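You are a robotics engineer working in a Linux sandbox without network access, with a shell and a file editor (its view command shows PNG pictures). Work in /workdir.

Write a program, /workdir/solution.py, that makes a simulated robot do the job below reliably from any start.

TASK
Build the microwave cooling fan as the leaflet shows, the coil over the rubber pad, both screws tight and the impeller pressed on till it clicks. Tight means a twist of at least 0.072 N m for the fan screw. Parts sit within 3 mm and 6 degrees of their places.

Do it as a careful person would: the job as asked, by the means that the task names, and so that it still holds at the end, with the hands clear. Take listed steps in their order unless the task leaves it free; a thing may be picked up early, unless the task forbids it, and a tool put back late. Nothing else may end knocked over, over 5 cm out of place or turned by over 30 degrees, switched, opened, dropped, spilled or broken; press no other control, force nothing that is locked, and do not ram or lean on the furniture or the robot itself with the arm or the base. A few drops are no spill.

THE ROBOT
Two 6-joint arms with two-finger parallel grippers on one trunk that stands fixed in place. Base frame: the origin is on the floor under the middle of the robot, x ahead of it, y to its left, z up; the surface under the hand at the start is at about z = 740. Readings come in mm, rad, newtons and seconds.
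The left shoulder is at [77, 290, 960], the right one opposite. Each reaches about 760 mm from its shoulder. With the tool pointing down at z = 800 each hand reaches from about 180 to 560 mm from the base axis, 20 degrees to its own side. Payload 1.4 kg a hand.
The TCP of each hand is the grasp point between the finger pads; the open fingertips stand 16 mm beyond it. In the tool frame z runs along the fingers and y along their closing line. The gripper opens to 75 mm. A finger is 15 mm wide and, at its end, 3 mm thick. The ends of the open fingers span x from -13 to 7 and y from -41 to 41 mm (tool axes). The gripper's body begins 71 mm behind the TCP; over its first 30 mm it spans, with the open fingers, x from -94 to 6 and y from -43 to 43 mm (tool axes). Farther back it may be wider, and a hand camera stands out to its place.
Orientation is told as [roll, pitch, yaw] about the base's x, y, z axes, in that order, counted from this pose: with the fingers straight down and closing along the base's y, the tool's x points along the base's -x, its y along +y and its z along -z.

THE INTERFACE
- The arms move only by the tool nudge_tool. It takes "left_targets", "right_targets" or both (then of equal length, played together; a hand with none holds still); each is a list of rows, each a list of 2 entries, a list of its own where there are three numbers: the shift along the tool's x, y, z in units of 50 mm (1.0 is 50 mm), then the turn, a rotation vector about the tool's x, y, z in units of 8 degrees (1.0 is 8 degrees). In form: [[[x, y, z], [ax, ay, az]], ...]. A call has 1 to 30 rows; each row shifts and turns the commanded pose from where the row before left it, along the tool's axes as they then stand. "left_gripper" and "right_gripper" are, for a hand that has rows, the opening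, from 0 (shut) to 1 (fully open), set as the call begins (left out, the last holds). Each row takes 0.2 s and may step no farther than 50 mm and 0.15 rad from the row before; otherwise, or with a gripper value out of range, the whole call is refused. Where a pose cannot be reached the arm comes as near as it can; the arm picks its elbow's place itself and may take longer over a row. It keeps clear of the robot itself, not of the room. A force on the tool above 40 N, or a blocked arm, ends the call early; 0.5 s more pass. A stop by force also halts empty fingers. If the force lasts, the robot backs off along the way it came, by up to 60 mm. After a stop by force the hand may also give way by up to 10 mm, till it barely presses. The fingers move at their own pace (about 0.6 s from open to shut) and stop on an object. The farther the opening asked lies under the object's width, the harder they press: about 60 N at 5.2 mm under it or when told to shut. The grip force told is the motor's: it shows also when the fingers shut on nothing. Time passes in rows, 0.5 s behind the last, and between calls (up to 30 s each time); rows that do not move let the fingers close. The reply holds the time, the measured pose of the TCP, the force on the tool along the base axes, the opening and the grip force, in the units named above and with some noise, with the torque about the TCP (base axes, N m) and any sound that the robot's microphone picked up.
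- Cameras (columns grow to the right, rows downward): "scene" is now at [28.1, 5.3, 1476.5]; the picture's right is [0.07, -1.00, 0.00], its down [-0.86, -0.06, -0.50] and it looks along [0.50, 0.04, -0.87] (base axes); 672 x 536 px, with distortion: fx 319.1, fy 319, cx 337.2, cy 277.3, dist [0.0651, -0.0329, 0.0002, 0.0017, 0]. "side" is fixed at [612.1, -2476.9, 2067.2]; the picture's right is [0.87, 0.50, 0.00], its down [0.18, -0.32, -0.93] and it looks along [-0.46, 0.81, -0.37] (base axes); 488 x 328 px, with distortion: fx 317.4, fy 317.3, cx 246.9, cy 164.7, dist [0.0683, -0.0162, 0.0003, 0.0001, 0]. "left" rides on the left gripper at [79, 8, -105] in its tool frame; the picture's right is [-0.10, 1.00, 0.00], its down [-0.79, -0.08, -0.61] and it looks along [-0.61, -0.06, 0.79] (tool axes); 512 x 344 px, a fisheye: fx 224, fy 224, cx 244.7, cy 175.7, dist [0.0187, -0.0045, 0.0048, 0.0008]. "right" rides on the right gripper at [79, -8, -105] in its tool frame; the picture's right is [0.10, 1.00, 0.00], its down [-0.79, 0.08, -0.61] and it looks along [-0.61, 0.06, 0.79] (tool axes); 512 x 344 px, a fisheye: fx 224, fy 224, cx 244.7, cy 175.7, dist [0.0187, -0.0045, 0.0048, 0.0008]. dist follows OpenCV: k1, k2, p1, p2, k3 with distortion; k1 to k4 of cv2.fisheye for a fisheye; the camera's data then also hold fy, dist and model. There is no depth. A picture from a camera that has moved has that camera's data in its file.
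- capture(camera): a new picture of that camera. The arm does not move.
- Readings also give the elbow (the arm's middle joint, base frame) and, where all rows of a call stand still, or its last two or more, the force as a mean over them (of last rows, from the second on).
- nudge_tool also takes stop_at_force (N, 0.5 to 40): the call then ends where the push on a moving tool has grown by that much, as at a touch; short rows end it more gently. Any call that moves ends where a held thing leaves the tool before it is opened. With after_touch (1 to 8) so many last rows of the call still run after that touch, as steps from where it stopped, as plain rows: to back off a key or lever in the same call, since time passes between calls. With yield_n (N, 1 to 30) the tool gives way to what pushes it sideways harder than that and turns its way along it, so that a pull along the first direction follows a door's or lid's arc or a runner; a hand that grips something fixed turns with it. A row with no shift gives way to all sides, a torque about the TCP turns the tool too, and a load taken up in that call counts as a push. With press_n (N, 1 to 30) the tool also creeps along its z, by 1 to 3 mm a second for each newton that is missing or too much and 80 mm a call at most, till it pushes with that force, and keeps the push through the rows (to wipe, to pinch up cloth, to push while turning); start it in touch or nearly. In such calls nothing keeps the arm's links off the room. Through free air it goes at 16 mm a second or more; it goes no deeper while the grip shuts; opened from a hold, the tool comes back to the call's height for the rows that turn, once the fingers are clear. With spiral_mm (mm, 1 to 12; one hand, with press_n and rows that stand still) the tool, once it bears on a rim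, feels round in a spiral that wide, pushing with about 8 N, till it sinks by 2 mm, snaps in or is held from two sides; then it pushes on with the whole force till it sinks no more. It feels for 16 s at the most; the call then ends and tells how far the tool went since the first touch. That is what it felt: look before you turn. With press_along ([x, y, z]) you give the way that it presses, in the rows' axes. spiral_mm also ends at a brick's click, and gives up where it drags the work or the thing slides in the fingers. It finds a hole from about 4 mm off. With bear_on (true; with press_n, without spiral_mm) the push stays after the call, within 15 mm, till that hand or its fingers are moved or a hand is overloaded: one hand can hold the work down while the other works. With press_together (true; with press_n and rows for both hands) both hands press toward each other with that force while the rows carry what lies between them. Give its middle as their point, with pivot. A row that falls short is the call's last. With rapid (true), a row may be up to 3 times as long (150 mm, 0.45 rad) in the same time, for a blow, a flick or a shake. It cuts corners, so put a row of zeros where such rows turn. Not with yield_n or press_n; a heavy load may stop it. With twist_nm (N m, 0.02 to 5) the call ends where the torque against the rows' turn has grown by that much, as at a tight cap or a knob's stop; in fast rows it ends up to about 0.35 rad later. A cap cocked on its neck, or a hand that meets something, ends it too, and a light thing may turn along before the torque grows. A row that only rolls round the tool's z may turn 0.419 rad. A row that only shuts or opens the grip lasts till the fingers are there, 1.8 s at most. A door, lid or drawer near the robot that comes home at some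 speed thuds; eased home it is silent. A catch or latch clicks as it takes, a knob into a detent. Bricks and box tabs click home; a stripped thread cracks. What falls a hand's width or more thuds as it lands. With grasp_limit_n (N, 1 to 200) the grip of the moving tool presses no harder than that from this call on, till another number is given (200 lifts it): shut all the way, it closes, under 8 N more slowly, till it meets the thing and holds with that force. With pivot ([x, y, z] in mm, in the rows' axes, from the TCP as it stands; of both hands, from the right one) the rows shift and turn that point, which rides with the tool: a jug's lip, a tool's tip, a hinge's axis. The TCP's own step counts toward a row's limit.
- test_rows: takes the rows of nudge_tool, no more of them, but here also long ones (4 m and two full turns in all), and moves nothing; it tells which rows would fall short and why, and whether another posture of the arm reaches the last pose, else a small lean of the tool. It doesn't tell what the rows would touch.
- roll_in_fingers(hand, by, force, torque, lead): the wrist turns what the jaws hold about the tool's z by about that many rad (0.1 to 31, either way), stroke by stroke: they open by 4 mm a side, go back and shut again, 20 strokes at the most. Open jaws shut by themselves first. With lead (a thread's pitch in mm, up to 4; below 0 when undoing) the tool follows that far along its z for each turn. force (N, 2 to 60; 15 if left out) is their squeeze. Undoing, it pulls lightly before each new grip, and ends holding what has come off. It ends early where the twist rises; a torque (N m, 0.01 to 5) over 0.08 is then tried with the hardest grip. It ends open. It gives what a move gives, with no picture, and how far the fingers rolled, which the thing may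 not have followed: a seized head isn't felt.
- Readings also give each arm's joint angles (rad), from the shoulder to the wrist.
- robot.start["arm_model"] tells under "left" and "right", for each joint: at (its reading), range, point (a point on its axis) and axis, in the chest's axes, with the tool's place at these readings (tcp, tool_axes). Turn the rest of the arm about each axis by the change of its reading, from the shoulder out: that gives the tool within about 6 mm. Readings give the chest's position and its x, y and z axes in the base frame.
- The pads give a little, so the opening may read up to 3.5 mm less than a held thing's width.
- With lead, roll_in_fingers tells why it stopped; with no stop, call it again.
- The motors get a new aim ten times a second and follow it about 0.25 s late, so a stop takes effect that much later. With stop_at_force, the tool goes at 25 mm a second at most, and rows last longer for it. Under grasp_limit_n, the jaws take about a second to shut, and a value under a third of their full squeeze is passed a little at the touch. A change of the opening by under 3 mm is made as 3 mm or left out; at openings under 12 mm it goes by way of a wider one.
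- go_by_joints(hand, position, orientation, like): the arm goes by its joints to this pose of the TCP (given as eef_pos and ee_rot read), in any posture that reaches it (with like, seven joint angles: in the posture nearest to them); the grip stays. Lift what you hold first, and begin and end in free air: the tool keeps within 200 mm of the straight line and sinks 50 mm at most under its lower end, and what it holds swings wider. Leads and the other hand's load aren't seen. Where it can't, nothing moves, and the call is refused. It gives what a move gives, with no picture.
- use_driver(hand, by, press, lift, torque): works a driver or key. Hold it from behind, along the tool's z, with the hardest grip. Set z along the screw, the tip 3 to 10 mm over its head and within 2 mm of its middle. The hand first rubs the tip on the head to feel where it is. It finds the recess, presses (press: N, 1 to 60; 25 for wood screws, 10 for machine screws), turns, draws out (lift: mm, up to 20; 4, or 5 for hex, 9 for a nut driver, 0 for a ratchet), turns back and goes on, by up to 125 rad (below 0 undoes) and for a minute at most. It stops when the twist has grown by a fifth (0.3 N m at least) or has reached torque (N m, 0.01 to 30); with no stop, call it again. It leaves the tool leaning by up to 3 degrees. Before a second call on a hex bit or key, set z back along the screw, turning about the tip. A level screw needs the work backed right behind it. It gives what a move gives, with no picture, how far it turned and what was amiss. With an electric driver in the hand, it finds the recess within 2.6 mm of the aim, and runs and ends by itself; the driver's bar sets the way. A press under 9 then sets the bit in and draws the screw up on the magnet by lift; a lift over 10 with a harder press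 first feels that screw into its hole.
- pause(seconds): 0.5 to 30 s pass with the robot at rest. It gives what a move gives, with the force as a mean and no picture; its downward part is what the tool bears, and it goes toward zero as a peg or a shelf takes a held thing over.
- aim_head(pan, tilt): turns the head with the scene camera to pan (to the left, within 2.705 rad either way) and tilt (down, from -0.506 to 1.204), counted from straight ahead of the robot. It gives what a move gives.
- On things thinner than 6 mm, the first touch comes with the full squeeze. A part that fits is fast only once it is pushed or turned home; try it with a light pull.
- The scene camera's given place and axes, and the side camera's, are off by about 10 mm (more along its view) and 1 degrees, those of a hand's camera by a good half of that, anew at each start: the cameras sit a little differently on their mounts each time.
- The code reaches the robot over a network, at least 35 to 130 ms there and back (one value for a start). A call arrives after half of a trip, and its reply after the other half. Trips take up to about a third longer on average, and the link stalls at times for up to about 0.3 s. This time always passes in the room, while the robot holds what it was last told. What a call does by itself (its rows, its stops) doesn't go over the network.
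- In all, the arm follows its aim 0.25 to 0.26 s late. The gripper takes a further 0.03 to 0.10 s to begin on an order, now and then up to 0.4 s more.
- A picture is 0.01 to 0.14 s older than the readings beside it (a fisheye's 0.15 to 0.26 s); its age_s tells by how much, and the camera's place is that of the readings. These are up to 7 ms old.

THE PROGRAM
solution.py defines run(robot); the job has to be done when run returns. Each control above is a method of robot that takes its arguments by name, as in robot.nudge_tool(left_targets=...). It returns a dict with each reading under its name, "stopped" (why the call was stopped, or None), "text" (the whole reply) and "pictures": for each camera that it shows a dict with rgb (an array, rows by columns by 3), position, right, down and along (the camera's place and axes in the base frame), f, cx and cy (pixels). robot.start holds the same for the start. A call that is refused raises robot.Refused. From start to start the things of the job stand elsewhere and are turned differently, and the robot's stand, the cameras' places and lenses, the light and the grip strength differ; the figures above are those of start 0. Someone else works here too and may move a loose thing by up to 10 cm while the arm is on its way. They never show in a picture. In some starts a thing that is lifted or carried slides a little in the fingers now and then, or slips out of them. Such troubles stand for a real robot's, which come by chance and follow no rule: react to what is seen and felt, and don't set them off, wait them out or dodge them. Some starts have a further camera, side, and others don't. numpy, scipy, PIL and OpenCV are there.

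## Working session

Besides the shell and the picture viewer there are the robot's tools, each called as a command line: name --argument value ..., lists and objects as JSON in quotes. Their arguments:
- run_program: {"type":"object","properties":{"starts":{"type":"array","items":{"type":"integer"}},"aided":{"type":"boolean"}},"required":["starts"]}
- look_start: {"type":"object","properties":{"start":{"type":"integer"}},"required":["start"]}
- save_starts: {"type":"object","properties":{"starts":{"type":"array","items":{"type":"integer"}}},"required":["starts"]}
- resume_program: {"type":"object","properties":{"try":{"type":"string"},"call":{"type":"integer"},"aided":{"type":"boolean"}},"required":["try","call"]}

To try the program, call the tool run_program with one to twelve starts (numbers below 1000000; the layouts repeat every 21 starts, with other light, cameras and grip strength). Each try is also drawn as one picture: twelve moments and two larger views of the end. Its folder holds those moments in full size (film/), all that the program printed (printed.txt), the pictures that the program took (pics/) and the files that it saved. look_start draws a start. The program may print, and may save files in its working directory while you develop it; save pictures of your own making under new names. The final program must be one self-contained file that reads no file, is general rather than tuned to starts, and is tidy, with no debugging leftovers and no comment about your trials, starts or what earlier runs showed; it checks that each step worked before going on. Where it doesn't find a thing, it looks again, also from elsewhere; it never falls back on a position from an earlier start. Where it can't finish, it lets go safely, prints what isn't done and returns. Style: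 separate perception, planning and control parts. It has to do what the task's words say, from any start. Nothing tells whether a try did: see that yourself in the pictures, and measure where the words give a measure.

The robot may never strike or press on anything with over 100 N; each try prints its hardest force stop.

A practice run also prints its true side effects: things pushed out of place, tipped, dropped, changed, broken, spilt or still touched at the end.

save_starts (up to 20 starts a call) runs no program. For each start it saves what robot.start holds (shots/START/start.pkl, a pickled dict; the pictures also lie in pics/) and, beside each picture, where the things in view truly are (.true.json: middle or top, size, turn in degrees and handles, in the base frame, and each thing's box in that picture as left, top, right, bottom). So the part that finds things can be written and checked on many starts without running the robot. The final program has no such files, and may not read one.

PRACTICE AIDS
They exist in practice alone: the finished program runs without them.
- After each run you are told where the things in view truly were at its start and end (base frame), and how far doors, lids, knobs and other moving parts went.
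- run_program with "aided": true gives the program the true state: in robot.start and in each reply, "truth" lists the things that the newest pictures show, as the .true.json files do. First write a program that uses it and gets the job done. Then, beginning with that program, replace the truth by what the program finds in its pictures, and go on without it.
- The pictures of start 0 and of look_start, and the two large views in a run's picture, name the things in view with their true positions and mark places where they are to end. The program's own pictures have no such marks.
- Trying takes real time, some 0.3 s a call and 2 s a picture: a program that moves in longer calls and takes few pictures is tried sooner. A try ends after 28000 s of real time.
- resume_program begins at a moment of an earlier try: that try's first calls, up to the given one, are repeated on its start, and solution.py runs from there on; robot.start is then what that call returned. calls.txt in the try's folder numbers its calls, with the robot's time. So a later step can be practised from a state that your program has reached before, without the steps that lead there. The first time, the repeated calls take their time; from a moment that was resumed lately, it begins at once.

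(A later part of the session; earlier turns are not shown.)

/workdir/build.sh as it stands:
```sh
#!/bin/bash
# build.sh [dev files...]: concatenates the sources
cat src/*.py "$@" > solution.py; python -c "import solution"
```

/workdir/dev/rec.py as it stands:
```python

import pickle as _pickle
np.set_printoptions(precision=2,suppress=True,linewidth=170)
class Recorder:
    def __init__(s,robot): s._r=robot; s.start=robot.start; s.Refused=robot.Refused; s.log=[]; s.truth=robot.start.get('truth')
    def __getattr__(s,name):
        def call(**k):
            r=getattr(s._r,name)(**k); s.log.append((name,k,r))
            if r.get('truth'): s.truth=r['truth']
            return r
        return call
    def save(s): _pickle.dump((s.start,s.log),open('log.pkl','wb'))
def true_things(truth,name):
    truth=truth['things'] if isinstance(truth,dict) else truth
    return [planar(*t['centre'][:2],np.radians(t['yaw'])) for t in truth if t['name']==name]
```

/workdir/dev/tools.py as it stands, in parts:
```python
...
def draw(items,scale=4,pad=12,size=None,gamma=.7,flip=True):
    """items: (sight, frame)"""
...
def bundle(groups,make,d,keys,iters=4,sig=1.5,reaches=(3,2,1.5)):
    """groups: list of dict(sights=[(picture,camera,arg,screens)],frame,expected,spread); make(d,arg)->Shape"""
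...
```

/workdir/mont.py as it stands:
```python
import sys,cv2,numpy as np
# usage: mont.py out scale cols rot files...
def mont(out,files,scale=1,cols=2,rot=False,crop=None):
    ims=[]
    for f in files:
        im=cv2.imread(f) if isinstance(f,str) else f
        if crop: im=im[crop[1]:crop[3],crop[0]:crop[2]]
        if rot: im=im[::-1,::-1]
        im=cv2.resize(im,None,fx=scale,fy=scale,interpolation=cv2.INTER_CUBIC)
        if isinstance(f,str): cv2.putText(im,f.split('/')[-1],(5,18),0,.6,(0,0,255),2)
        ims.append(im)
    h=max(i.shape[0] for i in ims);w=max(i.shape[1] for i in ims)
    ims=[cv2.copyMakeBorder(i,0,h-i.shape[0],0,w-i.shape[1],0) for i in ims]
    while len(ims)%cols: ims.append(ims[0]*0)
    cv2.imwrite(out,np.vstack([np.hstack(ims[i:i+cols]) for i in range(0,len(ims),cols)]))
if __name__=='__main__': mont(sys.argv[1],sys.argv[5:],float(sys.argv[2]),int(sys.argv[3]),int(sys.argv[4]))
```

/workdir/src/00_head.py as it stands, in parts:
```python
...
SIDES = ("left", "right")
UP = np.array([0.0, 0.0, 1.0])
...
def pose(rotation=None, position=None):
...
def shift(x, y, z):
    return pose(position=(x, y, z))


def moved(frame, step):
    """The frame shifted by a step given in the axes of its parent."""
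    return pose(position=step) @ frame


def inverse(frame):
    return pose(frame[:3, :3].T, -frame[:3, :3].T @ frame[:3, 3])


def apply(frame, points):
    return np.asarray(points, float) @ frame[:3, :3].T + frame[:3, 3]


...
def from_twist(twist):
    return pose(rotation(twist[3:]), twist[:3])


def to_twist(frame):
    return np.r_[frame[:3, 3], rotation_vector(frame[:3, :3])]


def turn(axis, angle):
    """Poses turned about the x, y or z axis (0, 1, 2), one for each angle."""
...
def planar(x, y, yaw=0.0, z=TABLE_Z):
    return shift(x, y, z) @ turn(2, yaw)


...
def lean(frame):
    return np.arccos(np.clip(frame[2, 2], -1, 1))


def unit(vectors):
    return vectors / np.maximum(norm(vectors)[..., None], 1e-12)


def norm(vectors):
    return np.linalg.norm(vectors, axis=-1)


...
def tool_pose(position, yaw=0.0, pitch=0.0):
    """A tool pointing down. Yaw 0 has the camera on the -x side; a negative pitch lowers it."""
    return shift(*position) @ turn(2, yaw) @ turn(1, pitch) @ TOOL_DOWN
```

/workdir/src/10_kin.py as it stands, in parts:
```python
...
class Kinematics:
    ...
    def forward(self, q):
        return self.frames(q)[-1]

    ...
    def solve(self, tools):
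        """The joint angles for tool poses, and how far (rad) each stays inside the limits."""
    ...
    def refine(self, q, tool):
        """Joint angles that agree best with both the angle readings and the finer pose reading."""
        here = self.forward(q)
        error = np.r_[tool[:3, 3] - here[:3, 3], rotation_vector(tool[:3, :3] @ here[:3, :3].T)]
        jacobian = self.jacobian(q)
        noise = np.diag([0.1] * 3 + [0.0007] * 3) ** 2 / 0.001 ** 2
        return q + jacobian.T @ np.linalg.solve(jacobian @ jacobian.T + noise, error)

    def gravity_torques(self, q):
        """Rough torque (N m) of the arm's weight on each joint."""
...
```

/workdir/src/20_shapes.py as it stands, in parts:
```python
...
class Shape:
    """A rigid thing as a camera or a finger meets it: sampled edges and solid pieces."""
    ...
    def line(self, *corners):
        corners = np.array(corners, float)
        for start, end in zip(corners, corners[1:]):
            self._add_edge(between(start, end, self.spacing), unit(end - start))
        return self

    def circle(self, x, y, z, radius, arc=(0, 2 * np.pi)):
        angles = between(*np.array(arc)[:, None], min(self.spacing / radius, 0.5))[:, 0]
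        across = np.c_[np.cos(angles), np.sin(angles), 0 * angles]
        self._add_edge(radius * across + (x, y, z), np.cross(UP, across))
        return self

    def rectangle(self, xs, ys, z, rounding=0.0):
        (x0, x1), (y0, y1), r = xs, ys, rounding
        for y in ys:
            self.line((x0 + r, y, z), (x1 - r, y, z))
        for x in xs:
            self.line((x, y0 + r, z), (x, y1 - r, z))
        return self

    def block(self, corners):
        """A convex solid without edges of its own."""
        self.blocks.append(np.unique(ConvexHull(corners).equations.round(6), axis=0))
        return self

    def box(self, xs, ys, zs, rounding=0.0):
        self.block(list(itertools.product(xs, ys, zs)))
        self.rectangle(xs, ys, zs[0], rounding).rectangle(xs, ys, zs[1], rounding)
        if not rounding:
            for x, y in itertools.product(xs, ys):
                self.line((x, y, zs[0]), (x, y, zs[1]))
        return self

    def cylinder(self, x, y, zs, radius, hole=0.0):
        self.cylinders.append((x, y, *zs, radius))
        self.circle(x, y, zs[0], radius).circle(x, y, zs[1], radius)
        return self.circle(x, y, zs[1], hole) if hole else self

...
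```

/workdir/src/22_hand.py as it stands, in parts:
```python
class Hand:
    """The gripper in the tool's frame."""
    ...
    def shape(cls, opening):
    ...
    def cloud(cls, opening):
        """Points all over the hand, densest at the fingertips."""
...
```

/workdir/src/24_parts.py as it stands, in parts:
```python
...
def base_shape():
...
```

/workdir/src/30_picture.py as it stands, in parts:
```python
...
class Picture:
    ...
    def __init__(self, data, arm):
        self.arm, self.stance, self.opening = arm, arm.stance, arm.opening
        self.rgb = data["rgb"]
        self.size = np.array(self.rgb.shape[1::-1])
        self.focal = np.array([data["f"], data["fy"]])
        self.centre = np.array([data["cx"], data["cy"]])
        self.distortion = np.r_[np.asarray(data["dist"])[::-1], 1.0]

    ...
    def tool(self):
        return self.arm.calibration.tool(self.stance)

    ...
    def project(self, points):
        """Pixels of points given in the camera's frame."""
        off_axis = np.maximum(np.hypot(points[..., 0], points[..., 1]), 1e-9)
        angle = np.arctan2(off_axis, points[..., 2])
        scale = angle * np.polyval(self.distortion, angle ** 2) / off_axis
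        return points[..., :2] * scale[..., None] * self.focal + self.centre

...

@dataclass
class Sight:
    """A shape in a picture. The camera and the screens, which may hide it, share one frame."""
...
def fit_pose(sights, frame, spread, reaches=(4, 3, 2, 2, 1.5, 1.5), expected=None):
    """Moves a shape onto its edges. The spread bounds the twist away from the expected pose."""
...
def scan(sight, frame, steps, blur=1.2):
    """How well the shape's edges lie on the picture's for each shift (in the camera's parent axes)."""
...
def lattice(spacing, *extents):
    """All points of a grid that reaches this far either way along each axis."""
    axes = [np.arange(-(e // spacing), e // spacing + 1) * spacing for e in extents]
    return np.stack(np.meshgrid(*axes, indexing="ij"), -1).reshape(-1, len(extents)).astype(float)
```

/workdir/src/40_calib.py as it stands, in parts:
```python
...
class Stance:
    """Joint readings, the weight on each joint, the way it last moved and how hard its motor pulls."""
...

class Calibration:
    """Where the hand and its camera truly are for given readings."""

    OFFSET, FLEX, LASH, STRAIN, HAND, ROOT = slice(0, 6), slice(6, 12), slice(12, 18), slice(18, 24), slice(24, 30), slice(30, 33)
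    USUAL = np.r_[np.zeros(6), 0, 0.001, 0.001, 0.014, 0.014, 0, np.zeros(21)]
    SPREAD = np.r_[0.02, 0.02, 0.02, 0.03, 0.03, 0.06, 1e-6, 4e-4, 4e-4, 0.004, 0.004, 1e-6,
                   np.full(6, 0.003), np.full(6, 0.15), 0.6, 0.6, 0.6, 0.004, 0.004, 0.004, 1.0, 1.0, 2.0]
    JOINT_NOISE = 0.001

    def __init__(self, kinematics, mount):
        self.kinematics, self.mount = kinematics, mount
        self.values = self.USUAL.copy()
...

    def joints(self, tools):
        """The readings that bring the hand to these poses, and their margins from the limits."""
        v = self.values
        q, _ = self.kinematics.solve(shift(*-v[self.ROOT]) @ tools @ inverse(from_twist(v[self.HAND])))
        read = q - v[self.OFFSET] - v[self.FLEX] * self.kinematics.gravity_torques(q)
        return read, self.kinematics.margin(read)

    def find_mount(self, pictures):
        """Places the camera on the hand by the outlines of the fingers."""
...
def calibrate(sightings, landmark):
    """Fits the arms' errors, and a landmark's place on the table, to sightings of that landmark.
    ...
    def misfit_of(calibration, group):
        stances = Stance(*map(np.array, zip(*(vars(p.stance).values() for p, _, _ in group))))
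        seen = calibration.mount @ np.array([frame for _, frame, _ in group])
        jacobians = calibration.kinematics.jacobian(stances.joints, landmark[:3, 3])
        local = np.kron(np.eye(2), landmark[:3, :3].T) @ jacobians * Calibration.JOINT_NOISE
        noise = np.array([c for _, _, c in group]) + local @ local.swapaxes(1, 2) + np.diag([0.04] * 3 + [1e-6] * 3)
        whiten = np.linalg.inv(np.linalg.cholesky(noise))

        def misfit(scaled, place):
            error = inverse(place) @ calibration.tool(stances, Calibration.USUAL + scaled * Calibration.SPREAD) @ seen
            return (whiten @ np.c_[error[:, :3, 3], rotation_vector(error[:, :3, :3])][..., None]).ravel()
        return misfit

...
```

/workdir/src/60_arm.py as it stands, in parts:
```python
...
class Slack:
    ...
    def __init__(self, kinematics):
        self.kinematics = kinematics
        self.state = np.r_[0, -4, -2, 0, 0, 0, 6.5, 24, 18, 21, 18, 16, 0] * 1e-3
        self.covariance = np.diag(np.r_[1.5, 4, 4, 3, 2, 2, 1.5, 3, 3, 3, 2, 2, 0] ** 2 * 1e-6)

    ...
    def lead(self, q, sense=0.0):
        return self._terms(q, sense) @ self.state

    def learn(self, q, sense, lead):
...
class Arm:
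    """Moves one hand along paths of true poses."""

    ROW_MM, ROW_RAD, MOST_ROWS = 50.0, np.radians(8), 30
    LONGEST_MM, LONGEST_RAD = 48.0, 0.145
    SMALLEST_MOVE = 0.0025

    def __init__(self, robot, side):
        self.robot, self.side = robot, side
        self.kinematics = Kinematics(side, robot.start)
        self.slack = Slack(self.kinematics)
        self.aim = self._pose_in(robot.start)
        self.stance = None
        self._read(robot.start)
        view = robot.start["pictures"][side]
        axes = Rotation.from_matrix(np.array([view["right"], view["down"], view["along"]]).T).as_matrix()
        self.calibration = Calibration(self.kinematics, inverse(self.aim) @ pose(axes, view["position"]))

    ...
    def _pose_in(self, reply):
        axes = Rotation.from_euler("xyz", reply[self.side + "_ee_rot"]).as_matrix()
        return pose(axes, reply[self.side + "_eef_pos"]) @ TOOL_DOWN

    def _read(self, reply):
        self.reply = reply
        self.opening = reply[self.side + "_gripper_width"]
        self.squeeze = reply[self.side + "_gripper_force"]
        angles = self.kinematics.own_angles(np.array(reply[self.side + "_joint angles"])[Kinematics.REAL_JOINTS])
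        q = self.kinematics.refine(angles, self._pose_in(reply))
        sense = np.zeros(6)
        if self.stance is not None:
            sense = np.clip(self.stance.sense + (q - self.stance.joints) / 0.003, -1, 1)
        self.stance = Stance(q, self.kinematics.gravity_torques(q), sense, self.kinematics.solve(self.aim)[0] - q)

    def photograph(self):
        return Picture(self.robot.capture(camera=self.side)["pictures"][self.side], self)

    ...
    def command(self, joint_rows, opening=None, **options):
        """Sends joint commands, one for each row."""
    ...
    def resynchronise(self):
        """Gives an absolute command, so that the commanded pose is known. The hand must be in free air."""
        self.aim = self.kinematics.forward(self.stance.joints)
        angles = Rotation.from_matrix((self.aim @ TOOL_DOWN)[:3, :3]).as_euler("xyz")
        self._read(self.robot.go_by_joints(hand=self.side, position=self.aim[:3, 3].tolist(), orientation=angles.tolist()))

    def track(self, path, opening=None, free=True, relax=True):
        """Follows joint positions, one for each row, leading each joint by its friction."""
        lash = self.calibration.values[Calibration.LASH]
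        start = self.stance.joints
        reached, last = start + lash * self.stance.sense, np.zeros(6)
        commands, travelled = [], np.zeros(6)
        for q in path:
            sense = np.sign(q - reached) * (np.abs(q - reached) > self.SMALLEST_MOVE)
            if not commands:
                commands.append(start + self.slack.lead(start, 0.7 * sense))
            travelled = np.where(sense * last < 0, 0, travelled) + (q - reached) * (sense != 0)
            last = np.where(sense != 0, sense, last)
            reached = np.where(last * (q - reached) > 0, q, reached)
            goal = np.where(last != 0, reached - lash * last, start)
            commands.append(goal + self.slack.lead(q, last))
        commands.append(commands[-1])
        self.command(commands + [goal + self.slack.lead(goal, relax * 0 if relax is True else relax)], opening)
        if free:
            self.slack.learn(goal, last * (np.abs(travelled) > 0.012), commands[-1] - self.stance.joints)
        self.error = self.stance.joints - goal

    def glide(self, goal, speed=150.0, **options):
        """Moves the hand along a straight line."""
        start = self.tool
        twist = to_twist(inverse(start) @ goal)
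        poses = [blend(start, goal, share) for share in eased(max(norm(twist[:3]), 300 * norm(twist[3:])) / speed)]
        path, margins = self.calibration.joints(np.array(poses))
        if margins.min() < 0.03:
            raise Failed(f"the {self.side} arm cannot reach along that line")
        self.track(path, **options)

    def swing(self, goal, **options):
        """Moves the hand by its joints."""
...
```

```bash
cd /workdir && python - <<'EOF'
p='src/40_calib.py'; s=open(p).read()
a=s.index('@dataclass\nclass Stance'); b=s.index('class Calibration')
s=s[:a]+s[b:]
a=s.index('    OFFSET, FLEX'); b=s.index('    def joints(self')
s=s[:a]+'''    OFFSET, FLEX, HAND, ROOT = slice(0, 6), slice(6, 12), slice(12, 18), slice(18, 21)
    USUAL = np.r_[np.zeros(6), 0, 0.0006, 0.001, 0.012, 0.016, 0, np.zeros(9)]
    SPREAD = np.r_[0.02, 0.02, 0.02, 0.03, 0.03, 0.06, 1e-6, 4e-4, 4e-4, 0.004, 0.004, 1e-6,
                   0.6, 0.6, 0.6, 0.004, 0.004, 0.004, 1.0, 1.0, 2.0]
    JOINT_NOISE = 0.0013

    def __init__(self, kinematics, mount):
        self.kinematics, self.mount = kinematics, mount
        self.values = self.USUAL.copy()

    def tool(self, q, values=None, torques=None):
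        v = self.values if values is None else values
        torques = self.kinematics.gravity_torques(q) if torques is None else torques
        flange = self.kinematics.forward(q + v[self.OFFSET] + v[self.FLEX] * torques)
        return shift(*v[self.ROOT]) @ flange @ from_twist(v[self.HAND])

'''+s[b:]
s=s.replace('''        stances = Stance(*map(np.array, zip(*(vars(p.stance).values() for p, _, _ in group))))
''','''        joints = np.array([picture.joints for picture, _, _ in group])
        torques = calibration.kinematics.gravity_torques(joints)
''').replace("stances.joints","joints").replace('''            error = inverse(place) @ calibration.tool(stances, Calibration.USUAL + scaled * Calibration.SPREAD) @ seen
''','''            tools = calibration.tool(joints, Calibration.USUAL + scaled * Calibration.SPREAD, torques)
            error = inverse(place) @ tools @ seen
''')
open(p,'w').write(s)
p='src/30_picture.py'; s=open(p).read()
s=s.replace("self.arm, self.stance, self.opening = arm, arm.stance, arm.opening","self.arm, self.joints, self.opening = arm, arm.joints, arm.opening").replace("tool(self.stance)","tool(self.joints)")
open(p,'w').write(s)
p='src/60_arm.py'; s=open(p).read()
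s=s.replace("6.5, 24, 18, 21, 18, 16, 0]","10, 27, 18, 22, 20, 19, 0]")
s=s.replace('''    SMALLEST_MOVE = 0.0025
''','''    SMALLEST_MOVE = 0.002
    LASH = np.array([1.5, 0.01, 0.01, 0.5, 0.8, 0.7]) * 1e-3
    WIND_UP = np.array([0.15, 0.05, 0.06, 0.06, 0.08, 0.07])
''').replace('''        self.stance = None
''','''        self.motors, self.sense = self.kinematics.solve(self.aim)[0], np.zeros(6)
''').replace("tool(self.stance)","tool(self.joints)")
a=s.index("        q = self.kinematics.refine"); b=s.index("    def photograph")
s=s[:a]+'''        motors = self.kinematics.refine(angles, self._pose_in(reply))
        self.sense = np.clip(self.sense + (motors - self.motors) / self.LASH, -1, 1)
        self.motors = motors
        strain = np.clip(self.kinematics.solve(self.aim)[0] - motors, -0.08, 0.08)
        self.joints = motors - self.LASH * self.sense - self.WIND_UP * strain

'''+s[b:]
a=s.index("        lash = self.calibration"); b=s.index("    def glide")
s=s[:a]+'''        reached, sense, travelled = self.joints, np.zeros(6), np.zeros(6)
        commands = []
        for q in path:
            way = np.where(np.abs(q - reached) > self.SMALLEST_MOVE, np.sign(q - reached), sense)
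            step = np.where(way * (q - reached) > 0, q - reached, 0)
            reached, travelled, sense = reached + step, np.where(way == sense, travelled, 0) + step, way
            commands.append(reached + self.slack.lead(q, sense))
        first = np.sign(np.round((commands[0] - self.joints - self.slack.lead(self.joints)) / 0.01))
        take_up = self.joints + self.slack.lead(self.joints, 0.7 * first)
        rest = reached + self.slack.lead(reached, sense * (0.0 if relax else 1.0))
        self.command([take_up, *commands, commands[-1], rest], opening)
        if free:
            self.slack.learn(reached, sense * (np.abs(travelled) > 0.012), commands[-1] - self.joints)
        self.error = self.joints - path[-1]

    def grip(self, opening, rows=3, **options):
        self.command([self.kinematics.solve(self.aim)[0]] * rows, opening, **options)

'''+s[b:]
s=s.replace("self.stance.joints","self.joints")
open(p,'w').write(s)
EOF
cat >> dev/rec.py <<'EOF'
_out=[]
def say(*a):
    if not _out: _out.append(open('say.txt','w'))
    print(*a,file=_out[0],flush=True)
def locate(pic,shape,guess,wide):
    s=Sight(pic,shape,pic.camera,[(Hand.shape(round(pic.opening)),pic.tool)])
    if wide:
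        steps=lattice(2.,40,40,0); best=(0,None)
        for yaw in np.arange(-.15,.16,.05):
            for dz in(-10,0,10):
                f=moved(guess,(0,0,dz))@turn(2,yaw); sc=scan(s,f,steps,1.8)
                if sc.max()>best[0]: best=(sc.max(),moved(f,steps[sc.argmax()]))
        guess=best[1]
    return fit_pose([s],guess,[15,15,15,.08,.08,.08],(8,6,4,3,2,2,1.5,1.5))
def view_pose(arm,target,rng):
    for _ in range(3000):
        a=np.arctan2(*(target[:2]-arm.kinematics.root[:2])[::-1]); M=tool_pose([0,0,0],a+rng.uniform(-1.3,1.3),rng.uniform(-.6,.35))@turn(0,rng.uniform(-.3,.3))
        ray=unit(np.array([rng.uniform(-.35,.0),rng.uniform(-.25,.25),1])); eye=np.array([79,0,-105.])
        M=moved(M,target-M[:3,:3]@(eye+ray*rng.uniform(240,330)))
        if arm.calibration.joints(M)[1]>.15 and apply(M,Hand.cloud(75))[:,2].min()>855 and apply(M,Hand.cloud(75))[:,0].max()<600 and M[1,3]*(1 if arm.side=='left' else -1)>-130: return M
def park(a): a.swing(tool_pose([250,400*(1 if a.side=='left' else -1),930]))
def dev_setup(robot,n=7):
    rng=np.random.default_rng(1); arms={h:Arm(robot,h) for h in SIDES}; B=true_things(robot.truth,'fan base')[0]; shape=base_shape(); S=[]
    for h,a in arms.items():
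        a.resynchronise(); park(a); p1=a.photograph(); a.grip(35); p2=a.photograph(); a.calibration.find_mount([p1,p2])
    for h,a in arms.items():
        for i in range(n):
            a.swing(view_pose(a,B[:3,3]+[0,0,20],rng),opening=75); p=a.photograph(); f=locate(p,shape,B,i<3)
            say(h,'q %.2f n %d'%(f.quality,f.count),to_twist(inverse(B)@f.frame)*[1,1,1,1e3,1e3,1e3])
            if f.quality>.55 and f.count>60: S.append((p,inverse(p.camera)@f.frame,f.covariance)); B,rms=calibrate(S,B)
        say('rms',rms); park(a)
    return arms,B
class _P(_pickle.Pickler):
    def persistent_id(s,o):
        if isinstance(o,Recorder): return 'robot'
        if isinstance(o,type) and globals().get(o.__name__) is o and o.__module__==Recorder.__module__: return o.__name__
        if 'PARTS' in globals() and isinstance(o,Part): return 'part:'+o.name
    def reducer_override(s,o):
        if type(o).__module__==Recorder.__module__ and not isinstance(o,type) and hasattr(o,'__dict__') and not callable(o):
            return _copyreg._reconstructor,(type(o),object,None),{k:v for k,v in vars(o).items() if k not in('smooth','colours','hand_mask')}
        return NotImplemented
import copyreg as _copyreg
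def checkpoint(robot,name,state):
    _P(open(f'ck_{name}.pkl','wb')).dump(state); say('CHECKPOINT',name,'call',len(robot.log))
def restore(robot,path):
    class U(_pickle.Unpickler):
        def persistent_load(s,i): return robot if i=='robot' else PARTS[i[5:]] if i.startswith('part:') else globals()[i]
    return U(open(path,'rb')).load()
EOF
cat > dev/e4.py <<'EOF'
def run(robot):
    robot=Recorder(robot); rng=np.random.default_rng(2); out=[]
    try:
        arms,B=dev_setup(robot); checkpoint(robot,'cal',(arms,B)); truth=robot.start['truth']
        def clear(M):
            P=apply(M,Hand.cloud(75)); d=P[:,2].min()-745
            for t in truth:
                L=apply(inverse(pose(turn(2,np.radians(t['yaw']))[:3,:3],t['centre'])),P); d=min(d,(np.abs(L)-np.array(t['size'])/2).max(1).min())
            return d
        for name in('fan rotor','blue bearing bridge','flat bearing bridge','brass spacer','fan stator','rubber grommet','thrust collar','fan screw','fan impeller'):
            t=[t for t in truth if t['name']==name][0]; c=np.array(t['centre']); h='left' if c[1]>50 else 'right'; a=arms[h]
            if h=='right' and arms['left'].tool[1,3]<380: park(arms['left'])
            done=[]
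            for k in range(5 if name in('fan rotor','fan stator','fan screw','fan impeller') else 3):
                best=(-1e9,None)
                for _ in range(500):
                    b=np.arctan2(*(c[:2]-a.kinematics.root[:2])[::-1]); M=tool_pose([0,0,0],b+rng.uniform(-1.9,1.9),rng.uniform(-.9,.3))
                    ray=unit(np.array([rng.uniform(-.9,.0),rng.uniform(-.2,.2),1])); dist=rng.uniform(90,200); eye=np.array([79,0,-105.]); M=moved(M,c-M[:3,:3]@(eye+ray*dist)); way=M[:3,:3]@ray
                    sc=-dist/150+min([norm(way-w) for w in done]+[1])*1.5
                    if sc>best[0] and a.calibration.joints(M)[1]>.12 and a.calibration.joints(moved(M,(0,0,890-M[2,3])))[1]>.08 and min(clear(moved(M,(0,0,z))) for z in(0,30,60))>12: best=(sc,M,way)
                if best[1] is None: continue
                M=best[1]; done.append(best[2]); up=moved(M,(0,0,890-M[2,3])); a.swing(up); a.glide(M); p=a.photograph(); out.append((name,t,p)); a.glide(up)
    finally:
        robot.save(); checkpoint(robot,'pics',out)
EOF
./build.sh dev/rec.py dev/e4.py
```

```text
(no output)
```

run_program --starts '[1]' --aided true

```text
start 1: the program crashed; ended at 137 s after 63 calls; force stops 0; side effects: none; picture: runs/010_start1/film.png
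truly, at the start (base frame, mm): fan base middle [462.0, -37.0, 776.0], turned -91.0 degrees; rubber grommet middle [271.0, -81.0, 745.0], turned -16.0 degrees; brass spacer middle [360.0, -179.0, 745.0], turned -62.0 degrees; brass spacer middle [370.0, 218.0, 745.0], turned 91.0 degrees; rubber grommet middle [249.0, -10.0, 745.0], turned -174.0 degrees; brass spacer middle [370.0, 108.0, 745.0], turned 52.0 degrees; brass spacer middle [272.0, 249.0, 745.0], turned 45.0 degrees; flat bearing bridge middle [350.0, 290.0, 744.0], turned -164.0 degrees; fan rotor middle [305.0, 163.0, 781.0], turned 53.0 degrees; fan stator middle [338.0, -3.0, 754.0], turned 166.0 degrees; blue bearing bridge middle [231.0, 125.0, 746.0], turned -88.0 degrees; thrust collar middle [333.0, -88.0, 745.0], turned -10.0 degrees; fan impeller middle [523.0, -188.0, 753.0], turned 81.0 degrees; fan screw middle [369.0, -134.0, 744.0], turned -176.0 degrees; fan screw middle [428.0, -185.0, 744.0], turned 96.0 degrees; stator rest middle [446.0, 260.0, 745.0], turned -90.0 degrees
truly, at the end (base frame, mm): fan base middle [462.0, -37.0, 776.0], turned -91.0 degrees; rubber grommet middle [271.0, -81.0, 745.0], turned -16.0 degrees; brass spacer middle [360.0, -179.0, 745.0], turned -62.0 degrees; brass spacer middle [370.0, 218.0, 745.0], turned 91.0 degrees; rubber grommet middle [249.0, -10.0, 745.0], turned -174.0 degrees; brass spacer middle [370.0, 108.0, 745.0], turned 52.0 degrees; brass spacer middle [272.0, 249.0, 745.0], turned 45.0 degrees; flat bearing bridge middle [350.0, 290.0, 744.0], turned -164.0 degrees; fan rotor middle [305.0, 163.0, 781.0], turned 53.0 degrees; fan stator middle [338.0, -3.0, 754.0], turned 166.0 degrees; blue bearing bridge middle [231.0,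 125.0, 746.0], turned -88.0 degrees; thrust collar middle [333.0, -88.0, 745.0], turned -10.0 degrees; fan impeller middle [523.0, -188.0, 753.0], turned 81.0 degrees; fan screw middle [369.0, -134.0, 744.0], turned -176.0 degrees; fan screw middle [428.0, -185.0, 744.0], turned 96.0 degrees; rotor block middle [502.0, 140.0, 749.0], turned -90.0 degrees
Traceback (most recent call last):
  File "solution.py", line 872, in run
    M=best[1]; done.append(best[2]); up=moved(M,(0,0,890-M[2,3])); a.swing(up); a.glide(M); p=a.photograph(); out.append((name,t,p)); a.glide(up)
                                                                                ~~~~~~~^^^
  File "solution.py", line 769, in glide
    self.track(path, **options)
    ~~~~~~~~~~^^^^^^^^^^^^^^^^^
  File "solution.py", line 753, in track
    self.command([take_up, *commands, commands[-1], rest], opening)
    ~~~~~~~~~~~~^^^^^^^^^^^^^^^^^^^^^^^^^^^^^^^^^^^^^^^^^^^^^^^^^^^
  File "solution.py", line 733, in command
    raise Failed(f"the {self.side} arm was stopped: {reply['stopped'] or 'out of reach'}")
<run_path>.Failed: the left arm was stopped: out of reach
```

```bash
cd /workdir && cat runs/010_start1/say.txt; cat > dev/load.py <<'EOF'
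import runpy,sys
exec(open('/workdir/solution.py').read())
if 'Recorder' not in globals(): exec(open('/workdir/dev/rec.py').read())
exec(open('/workdir/dev/tools.py').read())
def runlog(run): return pickle.load(open(glob.glob(f'/workdir/runs/{run}*')[0]+'/log.pkl','rb'))
def ck(run,name): return restore(None,glob.glob(f'/workdir/runs/{run}*')[0]+f'/ck_{name}.pkl')
EOF
cat > t.py <<'EOF'
exec(open('dev/load.py').read())
st,log=runlog('010'); print(log[-1][2]['text']); print(st['arm_model']['left']['range'])
o=ck('010','pics'); print([n for n,t,p in o])
EOF
python t.py; tail -5 runs/010_start1/calls.txt | cut -c1-150
```

```text
left q 0.67 n 320 [  4.87   5.64  -7.07  23.38  21.12 -91.87]
left q 0.66 n 335 [  3.04  -2.3    2.48   5.4  -20.5   -1.44]
left q 0.67 n 305 [-2.05 -0.38  0.85  2.21  7.44  3.61]
left q 0.57 n 325 [ -0.08   1.47   2.12  -0.87 -11.92   2.67]
left q 0.57 n 314 [ 1.13  2.24  0.12 -3.85 -4.11  1.92]
left q 0.59 n 326 [-0.8   0.75 -1.26 -8.39 -7.01 -4.26]
left q 0.69 n 331 [ 2.23 -1.17 -1.98 -5.34 -6.44 -1.61]
rms 1.0378962569922252
right q 0.76 n 272 [  1.91  -6.71 -12.85 -43.67  -7.69  34.11]
right q 0.77 n 320 [-5.97  0.9   0.97 23.7  -0.63 -3.1 ]
right q 0.72 n 332 [-0.01  2.29  1.64 -0.09  8.04 -1.49]
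right q 0.83 n 283 [-0.04 -1.37  2.39 -5.83  3.05  3.24]
right q 0.76 n 329 [-0.18  1.73 -0.31  7.39 -2.29 -0.3 ]
right q 0.80 n 303 [ 0.16 -0.42  0.95 -0.71  1.4   2.53]
right q 0.70 n 296 [ 0.78  0.25  2.15 -4.29  0.29 -0.15]
rms 1.051765113957567
CHECKPOINT cal call 40
CHECKPOINT pics call 63
t: 136.5
left_eef_pos: [260.6, 80.8, 864.0]
left_ee_rot: [0.079, -0.867, -0.746]
left_ft_force: [-0.9, 0.8, 2.9]
left_moment: [0.07, 0.06, -0.03]
left_gripper_width: 75.1
left_gripper_force: 0.1
left_joint angles: [0.934, -0.26, 0.0, 2.765, -0.213, 1.792, 0.124]
left_elbow: [32.0, 338.1, 1215.0]
left hand out of reach, approached as far as the arm can: row 4 (row 4: the arm would meet the robot's body; short by 29.0 mm and 0.017 rad)
right_eef_pos: [250.5, -399.8, 926.3]
right_ee_rot: [0.021, 0.01, 0.023]
right_ft_force: [0.7, -0.1, 0.0]
right_moment: [0.03, 0.01, -0.02]
right_gripper_width: 75.1
right_gripper_force: 0.1
right_joint angles: [-0.408, -0.024, 0.0, 2.066, 1.117, 1.557, -0.431]
right_elbow: [72.2, -305.0, 1224.1]
left joints allow a turn about the tool's z of: [1.222, -1.92]
chest position: [-0.1, -0.0, 959.9]
chest axes: [[1.0, 0.0, 0.0], [0.0, 1.0, 0.0], [0.0, 0.0, 1.0]]
head pan, tilt: [0.002, 1.105]
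[[-2.58309, 3.01942], [-1.53589, 2.05949], [0.0, 0.0], [0.03491, 3.05433], [-1.53589, 1.53589], [0.03491, 3.10669], [-2.05949, 2.05949]]
['fan rotor', 'fan rotor', 'fan rotor', 'fan rotor', 'fan rotor']
59 128.1 s nudge_tool
60 128.2 s capture
61 130.9 s nudge_tool
62 134.8 s nudge_tool
63 136.5 s nudge_tool
```

```bash
cd /workdir && python - <<'EOF'
p='dev/e4.py'; s=open(p).read()
s=s.replace("arms,B=dev_setup(robot); checkpoint(robot,'cal',(arms,B)); truth=robot.start['truth']","arms,B=restore(robot,'/workdir/runs/010_start1/ck_cal.pkl'); truth=_pickle.load(open('/workdir/runs/010_start1/log.pkl','rb'))[0]['truth']")
s=s.replace("d=P[:,2].min()-745","d=min(P[:,2].min()-745,P[:,0].min()-150)")
open(p,'w').write(s)
EOF
./build.sh dev/rec.py dev/e4.py
```

```text
(no output)
```

resume_program --try "010_start1" --call 40 --aided true

```text
start 1: the program ran to its end; ended at 462 s after 147 calls; force stops 0; side effects: none; picture: runs/011_start1/film.png
truly, at the start (base frame, mm): fan base middle [462.0, -37.0, 776.0], turned -91.0 degrees; rubber grommet middle [271.0, -81.0, 745.0], turned -16.0 degrees; brass spacer middle [360.0, -179.0, 745.0], turned -62.0 degrees; brass spacer middle [370.0, 218.0, 745.0], turned 91.0 degrees; rubber grommet middle [249.0, -10.0, 745.0], turned -174.0 degrees; brass spacer middle [370.0, 108.0, 745.0], turned 52.0 degrees; brass spacer middle [272.0, 249.0, 745.0], turned 45.0 degrees; flat bearing bridge middle [350.0, 290.0, 744.0], turned -164.0 degrees; fan rotor middle [305.0, 163.0, 781.0], turned 53.0 degrees; fan stator middle [338.0, -3.0, 754.0], turned 166.0 degrees; blue bearing bridge middle [231.0, 125.0, 746.0], turned -88.0 degrees; thrust collar middle [333.0, -88.0, 745.0],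 turned -10.0 degrees; fan impeller middle [523.0, -188.0, 753.0], turned 81.0 degrees; fan screw middle [369.0, -134.0, 744.0], turned -176.0 degrees; fan screw middle [428.0, -185.0, 744.0], turned 96.0 degrees; stator rest middle [446.0, 260.0, 745.0], turned -90.0 degrees
truly, at the end (base frame, mm): fan base middle [462.0, -37.0, 776.0], turned -91.0 degrees; rubber grommet middle [271.0, -81.0, 745.0], turned -16.0 degrees; brass spacer middle [360.0, -179.0, 745.0], turned -62.0 degrees; brass spacer middle [370.0, 218.0, 745.0], turned 91.0 degrees; rubber grommet middle [249.0, -10.0, 745.0], turned -174.0 degrees; brass spacer middle [370.0, 108.0, 745.0], turned 52.0 degrees; brass spacer middle [272.0, 249.0, 745.0], turned 45.0 degrees; flat bearing bridge middle [350.0, 290.0, 744.0], turned -164.0 degrees; fan rotor middle [305.0, 163.0, 781.0], turned 53.0 degrees; fan stator middle [338.0, -3.0, 754.0], turned 166.0 degrees; blue bearing bridge middle [231.0, 125.0, 746.0], turned -88.0 degrees; thrust collar middle [333.0, -88.0, 745.0], turned -10.0 degrees; fan impeller middle [523.0, -188.0, 753.0], turned 81.0 degrees; fan screw middle [369.0, -134.0, 744.0], turned -176.0 degrees; fan screw middle [428.0, -185.0, 744.0], turned 96.0 degrees; fan screw block middle [392.0, -250.0, 748.0], turned -90.0 degrees
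```

```bash
cd /workdir && cat > t.py <<'EOF'
exec(open('dev/load.py').read())
o=ck('011','pics'); ims=[]
def crop(p,c,half,size=300):
    # rectilinear view centred on the point, world up
    C=p.camera; z=unit(c-C[:3,3]); x=unit(np.cross(z,UP)); y=np.cross(z,x); u=np.linspace(-half,half,size)
    P=c+u[None,:,None]*x+u[:,None,None]*y; px=p.project(apply(inverse(C),P)).astype(np.float32)
    im=cv2.remap(p.rgb[:,:,::-1].copy(),px,None,cv2.INTER_CUBIC); im=(255*(im/255.)**.7).astype(np.uint8)
    cv2.putText(im,'%d deg %dmm'%(np.degrees(np.arcsin(-z[2])),norm(c-C[:3,3])),(3,14),0,.5,(255,0,0),1); return im
for n,t,p in o: ims.append(crop(p,np.array(t['centre']),max(t['size'])*.62+3))
mont('v/a.png',ims,1,6)
EOF
python t.py
```

```text
(no output)
```

View /workdir/v/a.png

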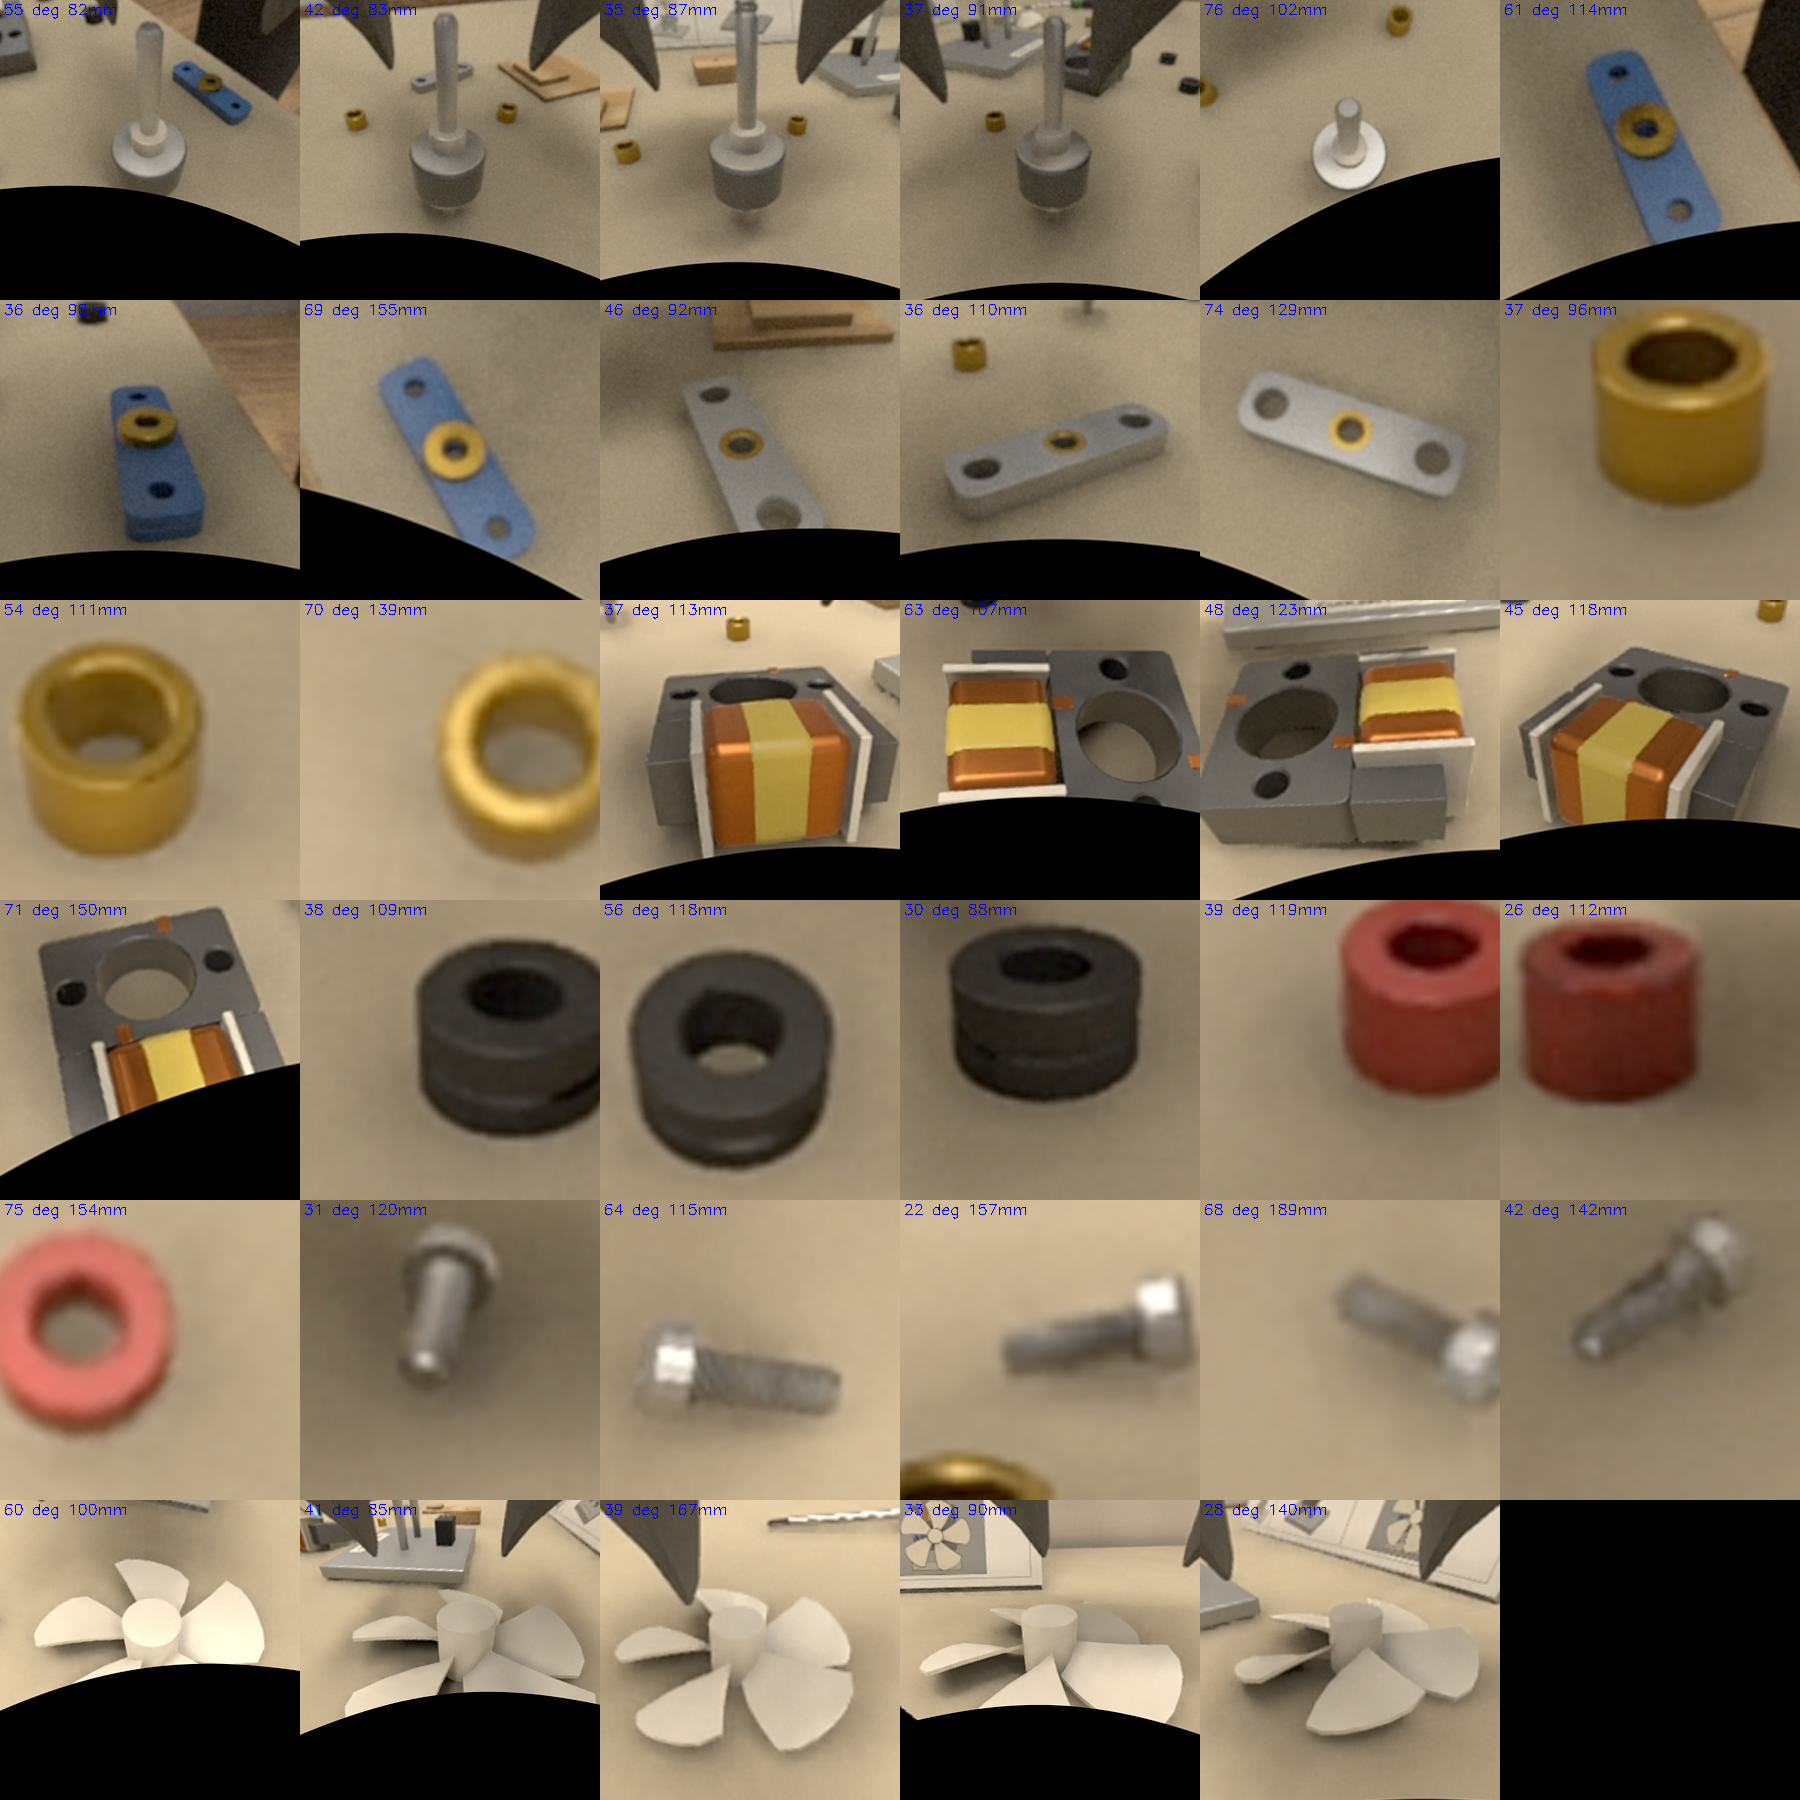

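```bash
cd /workdir && cat > t.py <<'EOF'
exec(open('dev/load.py').read())
o=ck('011','pics')
def ring(d,_): return Shape(1.5).cylinder(0,0,(0,d['h']),d['r'],d['hole'])
def rr(s,X,Y,r,z):
    s.rectangle((-X,X),(-Y,Y),z,r)
    for k,(a,b) in enumerate(((1,1),(-1,1),(-1,-1),(1,-1))): s.circle(a*(X-r),b*(Y-r),z,r,(k*np.pi/2,(k+1)*np.pi/2))
def bridge(d,_):
    s=Shape(2).block(list(itertools.product((-d['X']+1.5,d['X']-1.5),(-d['Y'],d['Y']),(0,d['h'])))); rr(s,d['X'],d['Y'],d['c'],0); rr(s,d['X'],d['Y'],d['c'],d['h'])
    for x in(-d['s'],d['s']): s.circle(x,0,d['h'],d['hole'])
    if 'top' in d: s.cylinder(0,0,(d['h'],d['top']),d['boss'],d['bore'])
    else: s.circle(0,0,d['h'],d['boss']).circle(0,0,d['h'],d['bore'])
    return s
def rotor(d,_):
    s=Shape(2); s.cylinder(0,0,(d['z0'],d['z1']),d['R']).cylinder(0,0,(d['z1'],d['z2']),d['r2']).cylinder(0,0,(d['z2'],d['top']),d['r']).cylinder(0,0,(0,d['z0']),d['r']); return s
def screw(d,_): return Shape(1.2).cylinder(0,0,(0,d['L']),d['r']).cylinder(0,0,(d['L'],d['top']),d['R'])
def stator(d,_):
    s=Shape(2.5).box((-d['X'],d['X']),(d['y0'],d['y1']),(0,d['h']),1.0).circle(0,0,d['h'],d['bore'])
    for g in(-1,1):
        s.circle(g*d['s'],0,d['h'],d['hole']); s.box(sorted((g*d['f1'],g*d['aX'])),(d['y1'],d['ay']),(d['az0'],d['az1'])); s.box(sorted((g*d['f0'],g*d['f1'])),(d['fy0'],d['fy1']),(d['fz0'],d['fz1']))
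        s.line((g*d['t'],d['fy0']+6,d['cz']),(g*d['t'],d['fy1']-7,d['cz']))
    s.block(list(itertools.product((-d['f0'],d['f0']),(d['fy0']+2,d['fy1']-2),(-3,d['cz']-.3))))
    return s
spec={'brass spacer':(ring,dict(r=7,h=10,hole=4.6),''),'rubber grommet':(ring,dict(r=9,h=10,hole=4.5),''),'thrust collar':(ring,dict(r=7,h=10,hole=3.3),''),
'flat bearing bridge':(bridge,dict(X=30.5,Y=9,c=5,h=8,s=23,hole=4.5,boss=5.5,bore=3.4),'s'),'blue bearing bridge':(bridge,dict(X=30.5,Y=9,c=5,h=8,s=23,hole=3.1,boss=8,bore=3.4,top=12),'s'),
'fan rotor':(rotor,dict(z0=17,z1=36,z2=42,top=81,R=13.5,r2=6,r=3),''),'fan screw':(screw,dict(L=13,top=17.5,r=2.5,R=4.4),''),
'fan stator':(stator,dict(X=29.5,y0=-19,y1=18,h=20,bore=15,s=23,hole=4.5,f0=17.5,f1=19.5,aX=29.5,ay=43,az0=2,az1=18,fy0=18,fy1=50,fz0=-5,fz1=25,t=7,cz=23),'s')}
ims=[];D={}
for name,(make,d,fix) in spec.items():
    G=[]
    for n,t,p in o:
        if n!=name: continue
        M=planar(*t['centre'][:2],np.radians(t['yaw'])); cands=[M]; sp=[4,4,1.2,.006,.006,.03 if 'bridge' in n else 1e-4]
        if n=='fan stator': cands=[M@shift(0,-15.5,0)@shift(0,-19,0)@turn(0,.125)@shift(0,19,0)@shift(0,0,z) for z in(-1,0,1)]; sp=[4,4,2,.04,.01,.03]
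        if n=='fan screw': cands=[M@turn(2,a)@shift(0,0,3.7)@turn(1,np.radians(79))@shift(0,0,-9) for a in np.arange(0,6.28,.1)]; sp=[1.5,4,4,.1,.02,1e-4]
        S=Sight(p,make(d,0),p.camera,[(Hand.shape(75),p.tool)]); st=lattice(.7,7,7,0); sc=np.array([scan(S,c,st) for c in cands]); i,j=np.unravel_index(sc.argmax(),sc.shape); M=moved(cands[i],st[j])
        G.append(dict(sights=[(p,p.camera,0,S.screens)],frame=M,expected=M,spread=sp,t=t))
    print(name); bundle(G,make,d,[k for k in d if k not in fix.split()],5,sig=1.5,reaches=(4,3,2,1.5)); D[name]=d
    print('   ',[(g['frame'][:3,3]-[*g['t']['centre'][:2],740]).round(1).tolist() for g in G], [round(float(lean(g['frame'])),3) for g in G])
    ims+=[draw([(g['S'][0],g['frame'])],size=420,pad=6) for g in G[:(4 if name=='fan stator' else 2 if name in('fan rotor','fan screw') else 1)]]
mont('v/a.png',ims,1,4); pickle.dump(D,open('dims.pkl','wb'))
EOF
python t.py
```

```text
brass spacer
quality 0.77 r=6.97(0.06) h=9.55(0.16) hole=4.58(0.07)
    [[5.0, 3.4, 0.4], [2.1, 2.1, 0.3], [3.9, 5.4, -0.3]] [0.001, 0.001, 0.001]
rubber grommet
quality 0.83 r=9.41(0.09) h=9.64(0.13) hole=4.54(0.07)
    [[1.8, 6.4, 0.2], [1.2, 1.3, -0.8], [3.3, 5.8, 1.0]] [0.002, 0.0, 0.002]
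thrust collar
quality 0.84 r=7.23(0.07) h=9.94(0.15) hole=3.61(0.09)
    [[3.0, 9.2, 0.0], [6.5, 3.2, 0.6], [2.7, 5.0, -0.1]] [0.001, 0.0, 0.001]
flat bearing bridge
quality 0.66 X=31.09(0.14) Y=9.13(0.05) c=5.71(0.35) h=8.10(0.14) hole=4.56(0.05) boss=5.72(0.06) bore=3.50(0.08)
    [[-2.1, 2.4, 0.6], [-3.4, 3.0, 0.1], [-2.4, 3.6, -0.6]] [0.002, 0.0, 0.002]
blue bearing bridge
quality 0.68 X=31.03(0.15) Y=9.16(0.05) c=5.12(0.31) h=7.96(0.21) hole=2.98(0.05) boss=7.96(0.05) bore=3.26(0.08) top=12.02(0.23)
    [[-0.2, -3.4, 0.1], [0.3, -3.9, 0.5], [0.3, -2.3, -0.5]] [0.001, 0.003, 0.001]
fan rotor
quality 0.48 z0=16.29(0.27) z1=36.33(0.27) z2=41.59(0.29) top=80.92(0.40) R=14.18(0.08) r2=6.45(0.06) r=3.28(0.03)
    [[-2.6, -5.0, 0.3], [1.4, 5.3, 1.2], [6.5, -0.6, 1.2], [2.1, -7.0, 0.6], [1.2, 0.0, -0.7]] [0.006, 0.007, 0.003, 0.003, 0.002]
fan screw
quality 0.51 L=13.14(0.21) top=16.62(0.21) r=2.59(0.07) R=4.35(0.07)
    [[16.0, 4.1, 2.1], [8.0, 1.1, 1.4], [6.5, 12.6, 1.8], [-3.5, 5.0, 2.3], [-2.2, 6.2, 2.0]] [1.384, 1.381, 1.382, 1.375, 1.378]
fan stator
quality 0.61 X=30.20(0.10) y0=-20.91(0.13) y1=18.59(0.13) h=19.33(0.32) bore=14.86(0.07) hole=4.42(0.06) f0=17.08(0.07) f1=19.62(0.08) aX=30.14(0.12) ay=43.11(0.18) az0=2.19(0.38) az1=18.32(0.33) fy0=19.74(0.18) fy1=49.69(0.19) fz0=-5.16(0.48) fz1=24.96(0.33) t=6.36(0.05) cz=24.84(0.34)
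    [[7.6, 16.5, 4.2], [6.0, 18.6, 4.8], [5.5, 15.4, 3.9], [5.5, 18.1, 4.0], [7.2, 16.1, 3.7]] [0.149, 0.125, 0.12, 0.14, 0.135]
```

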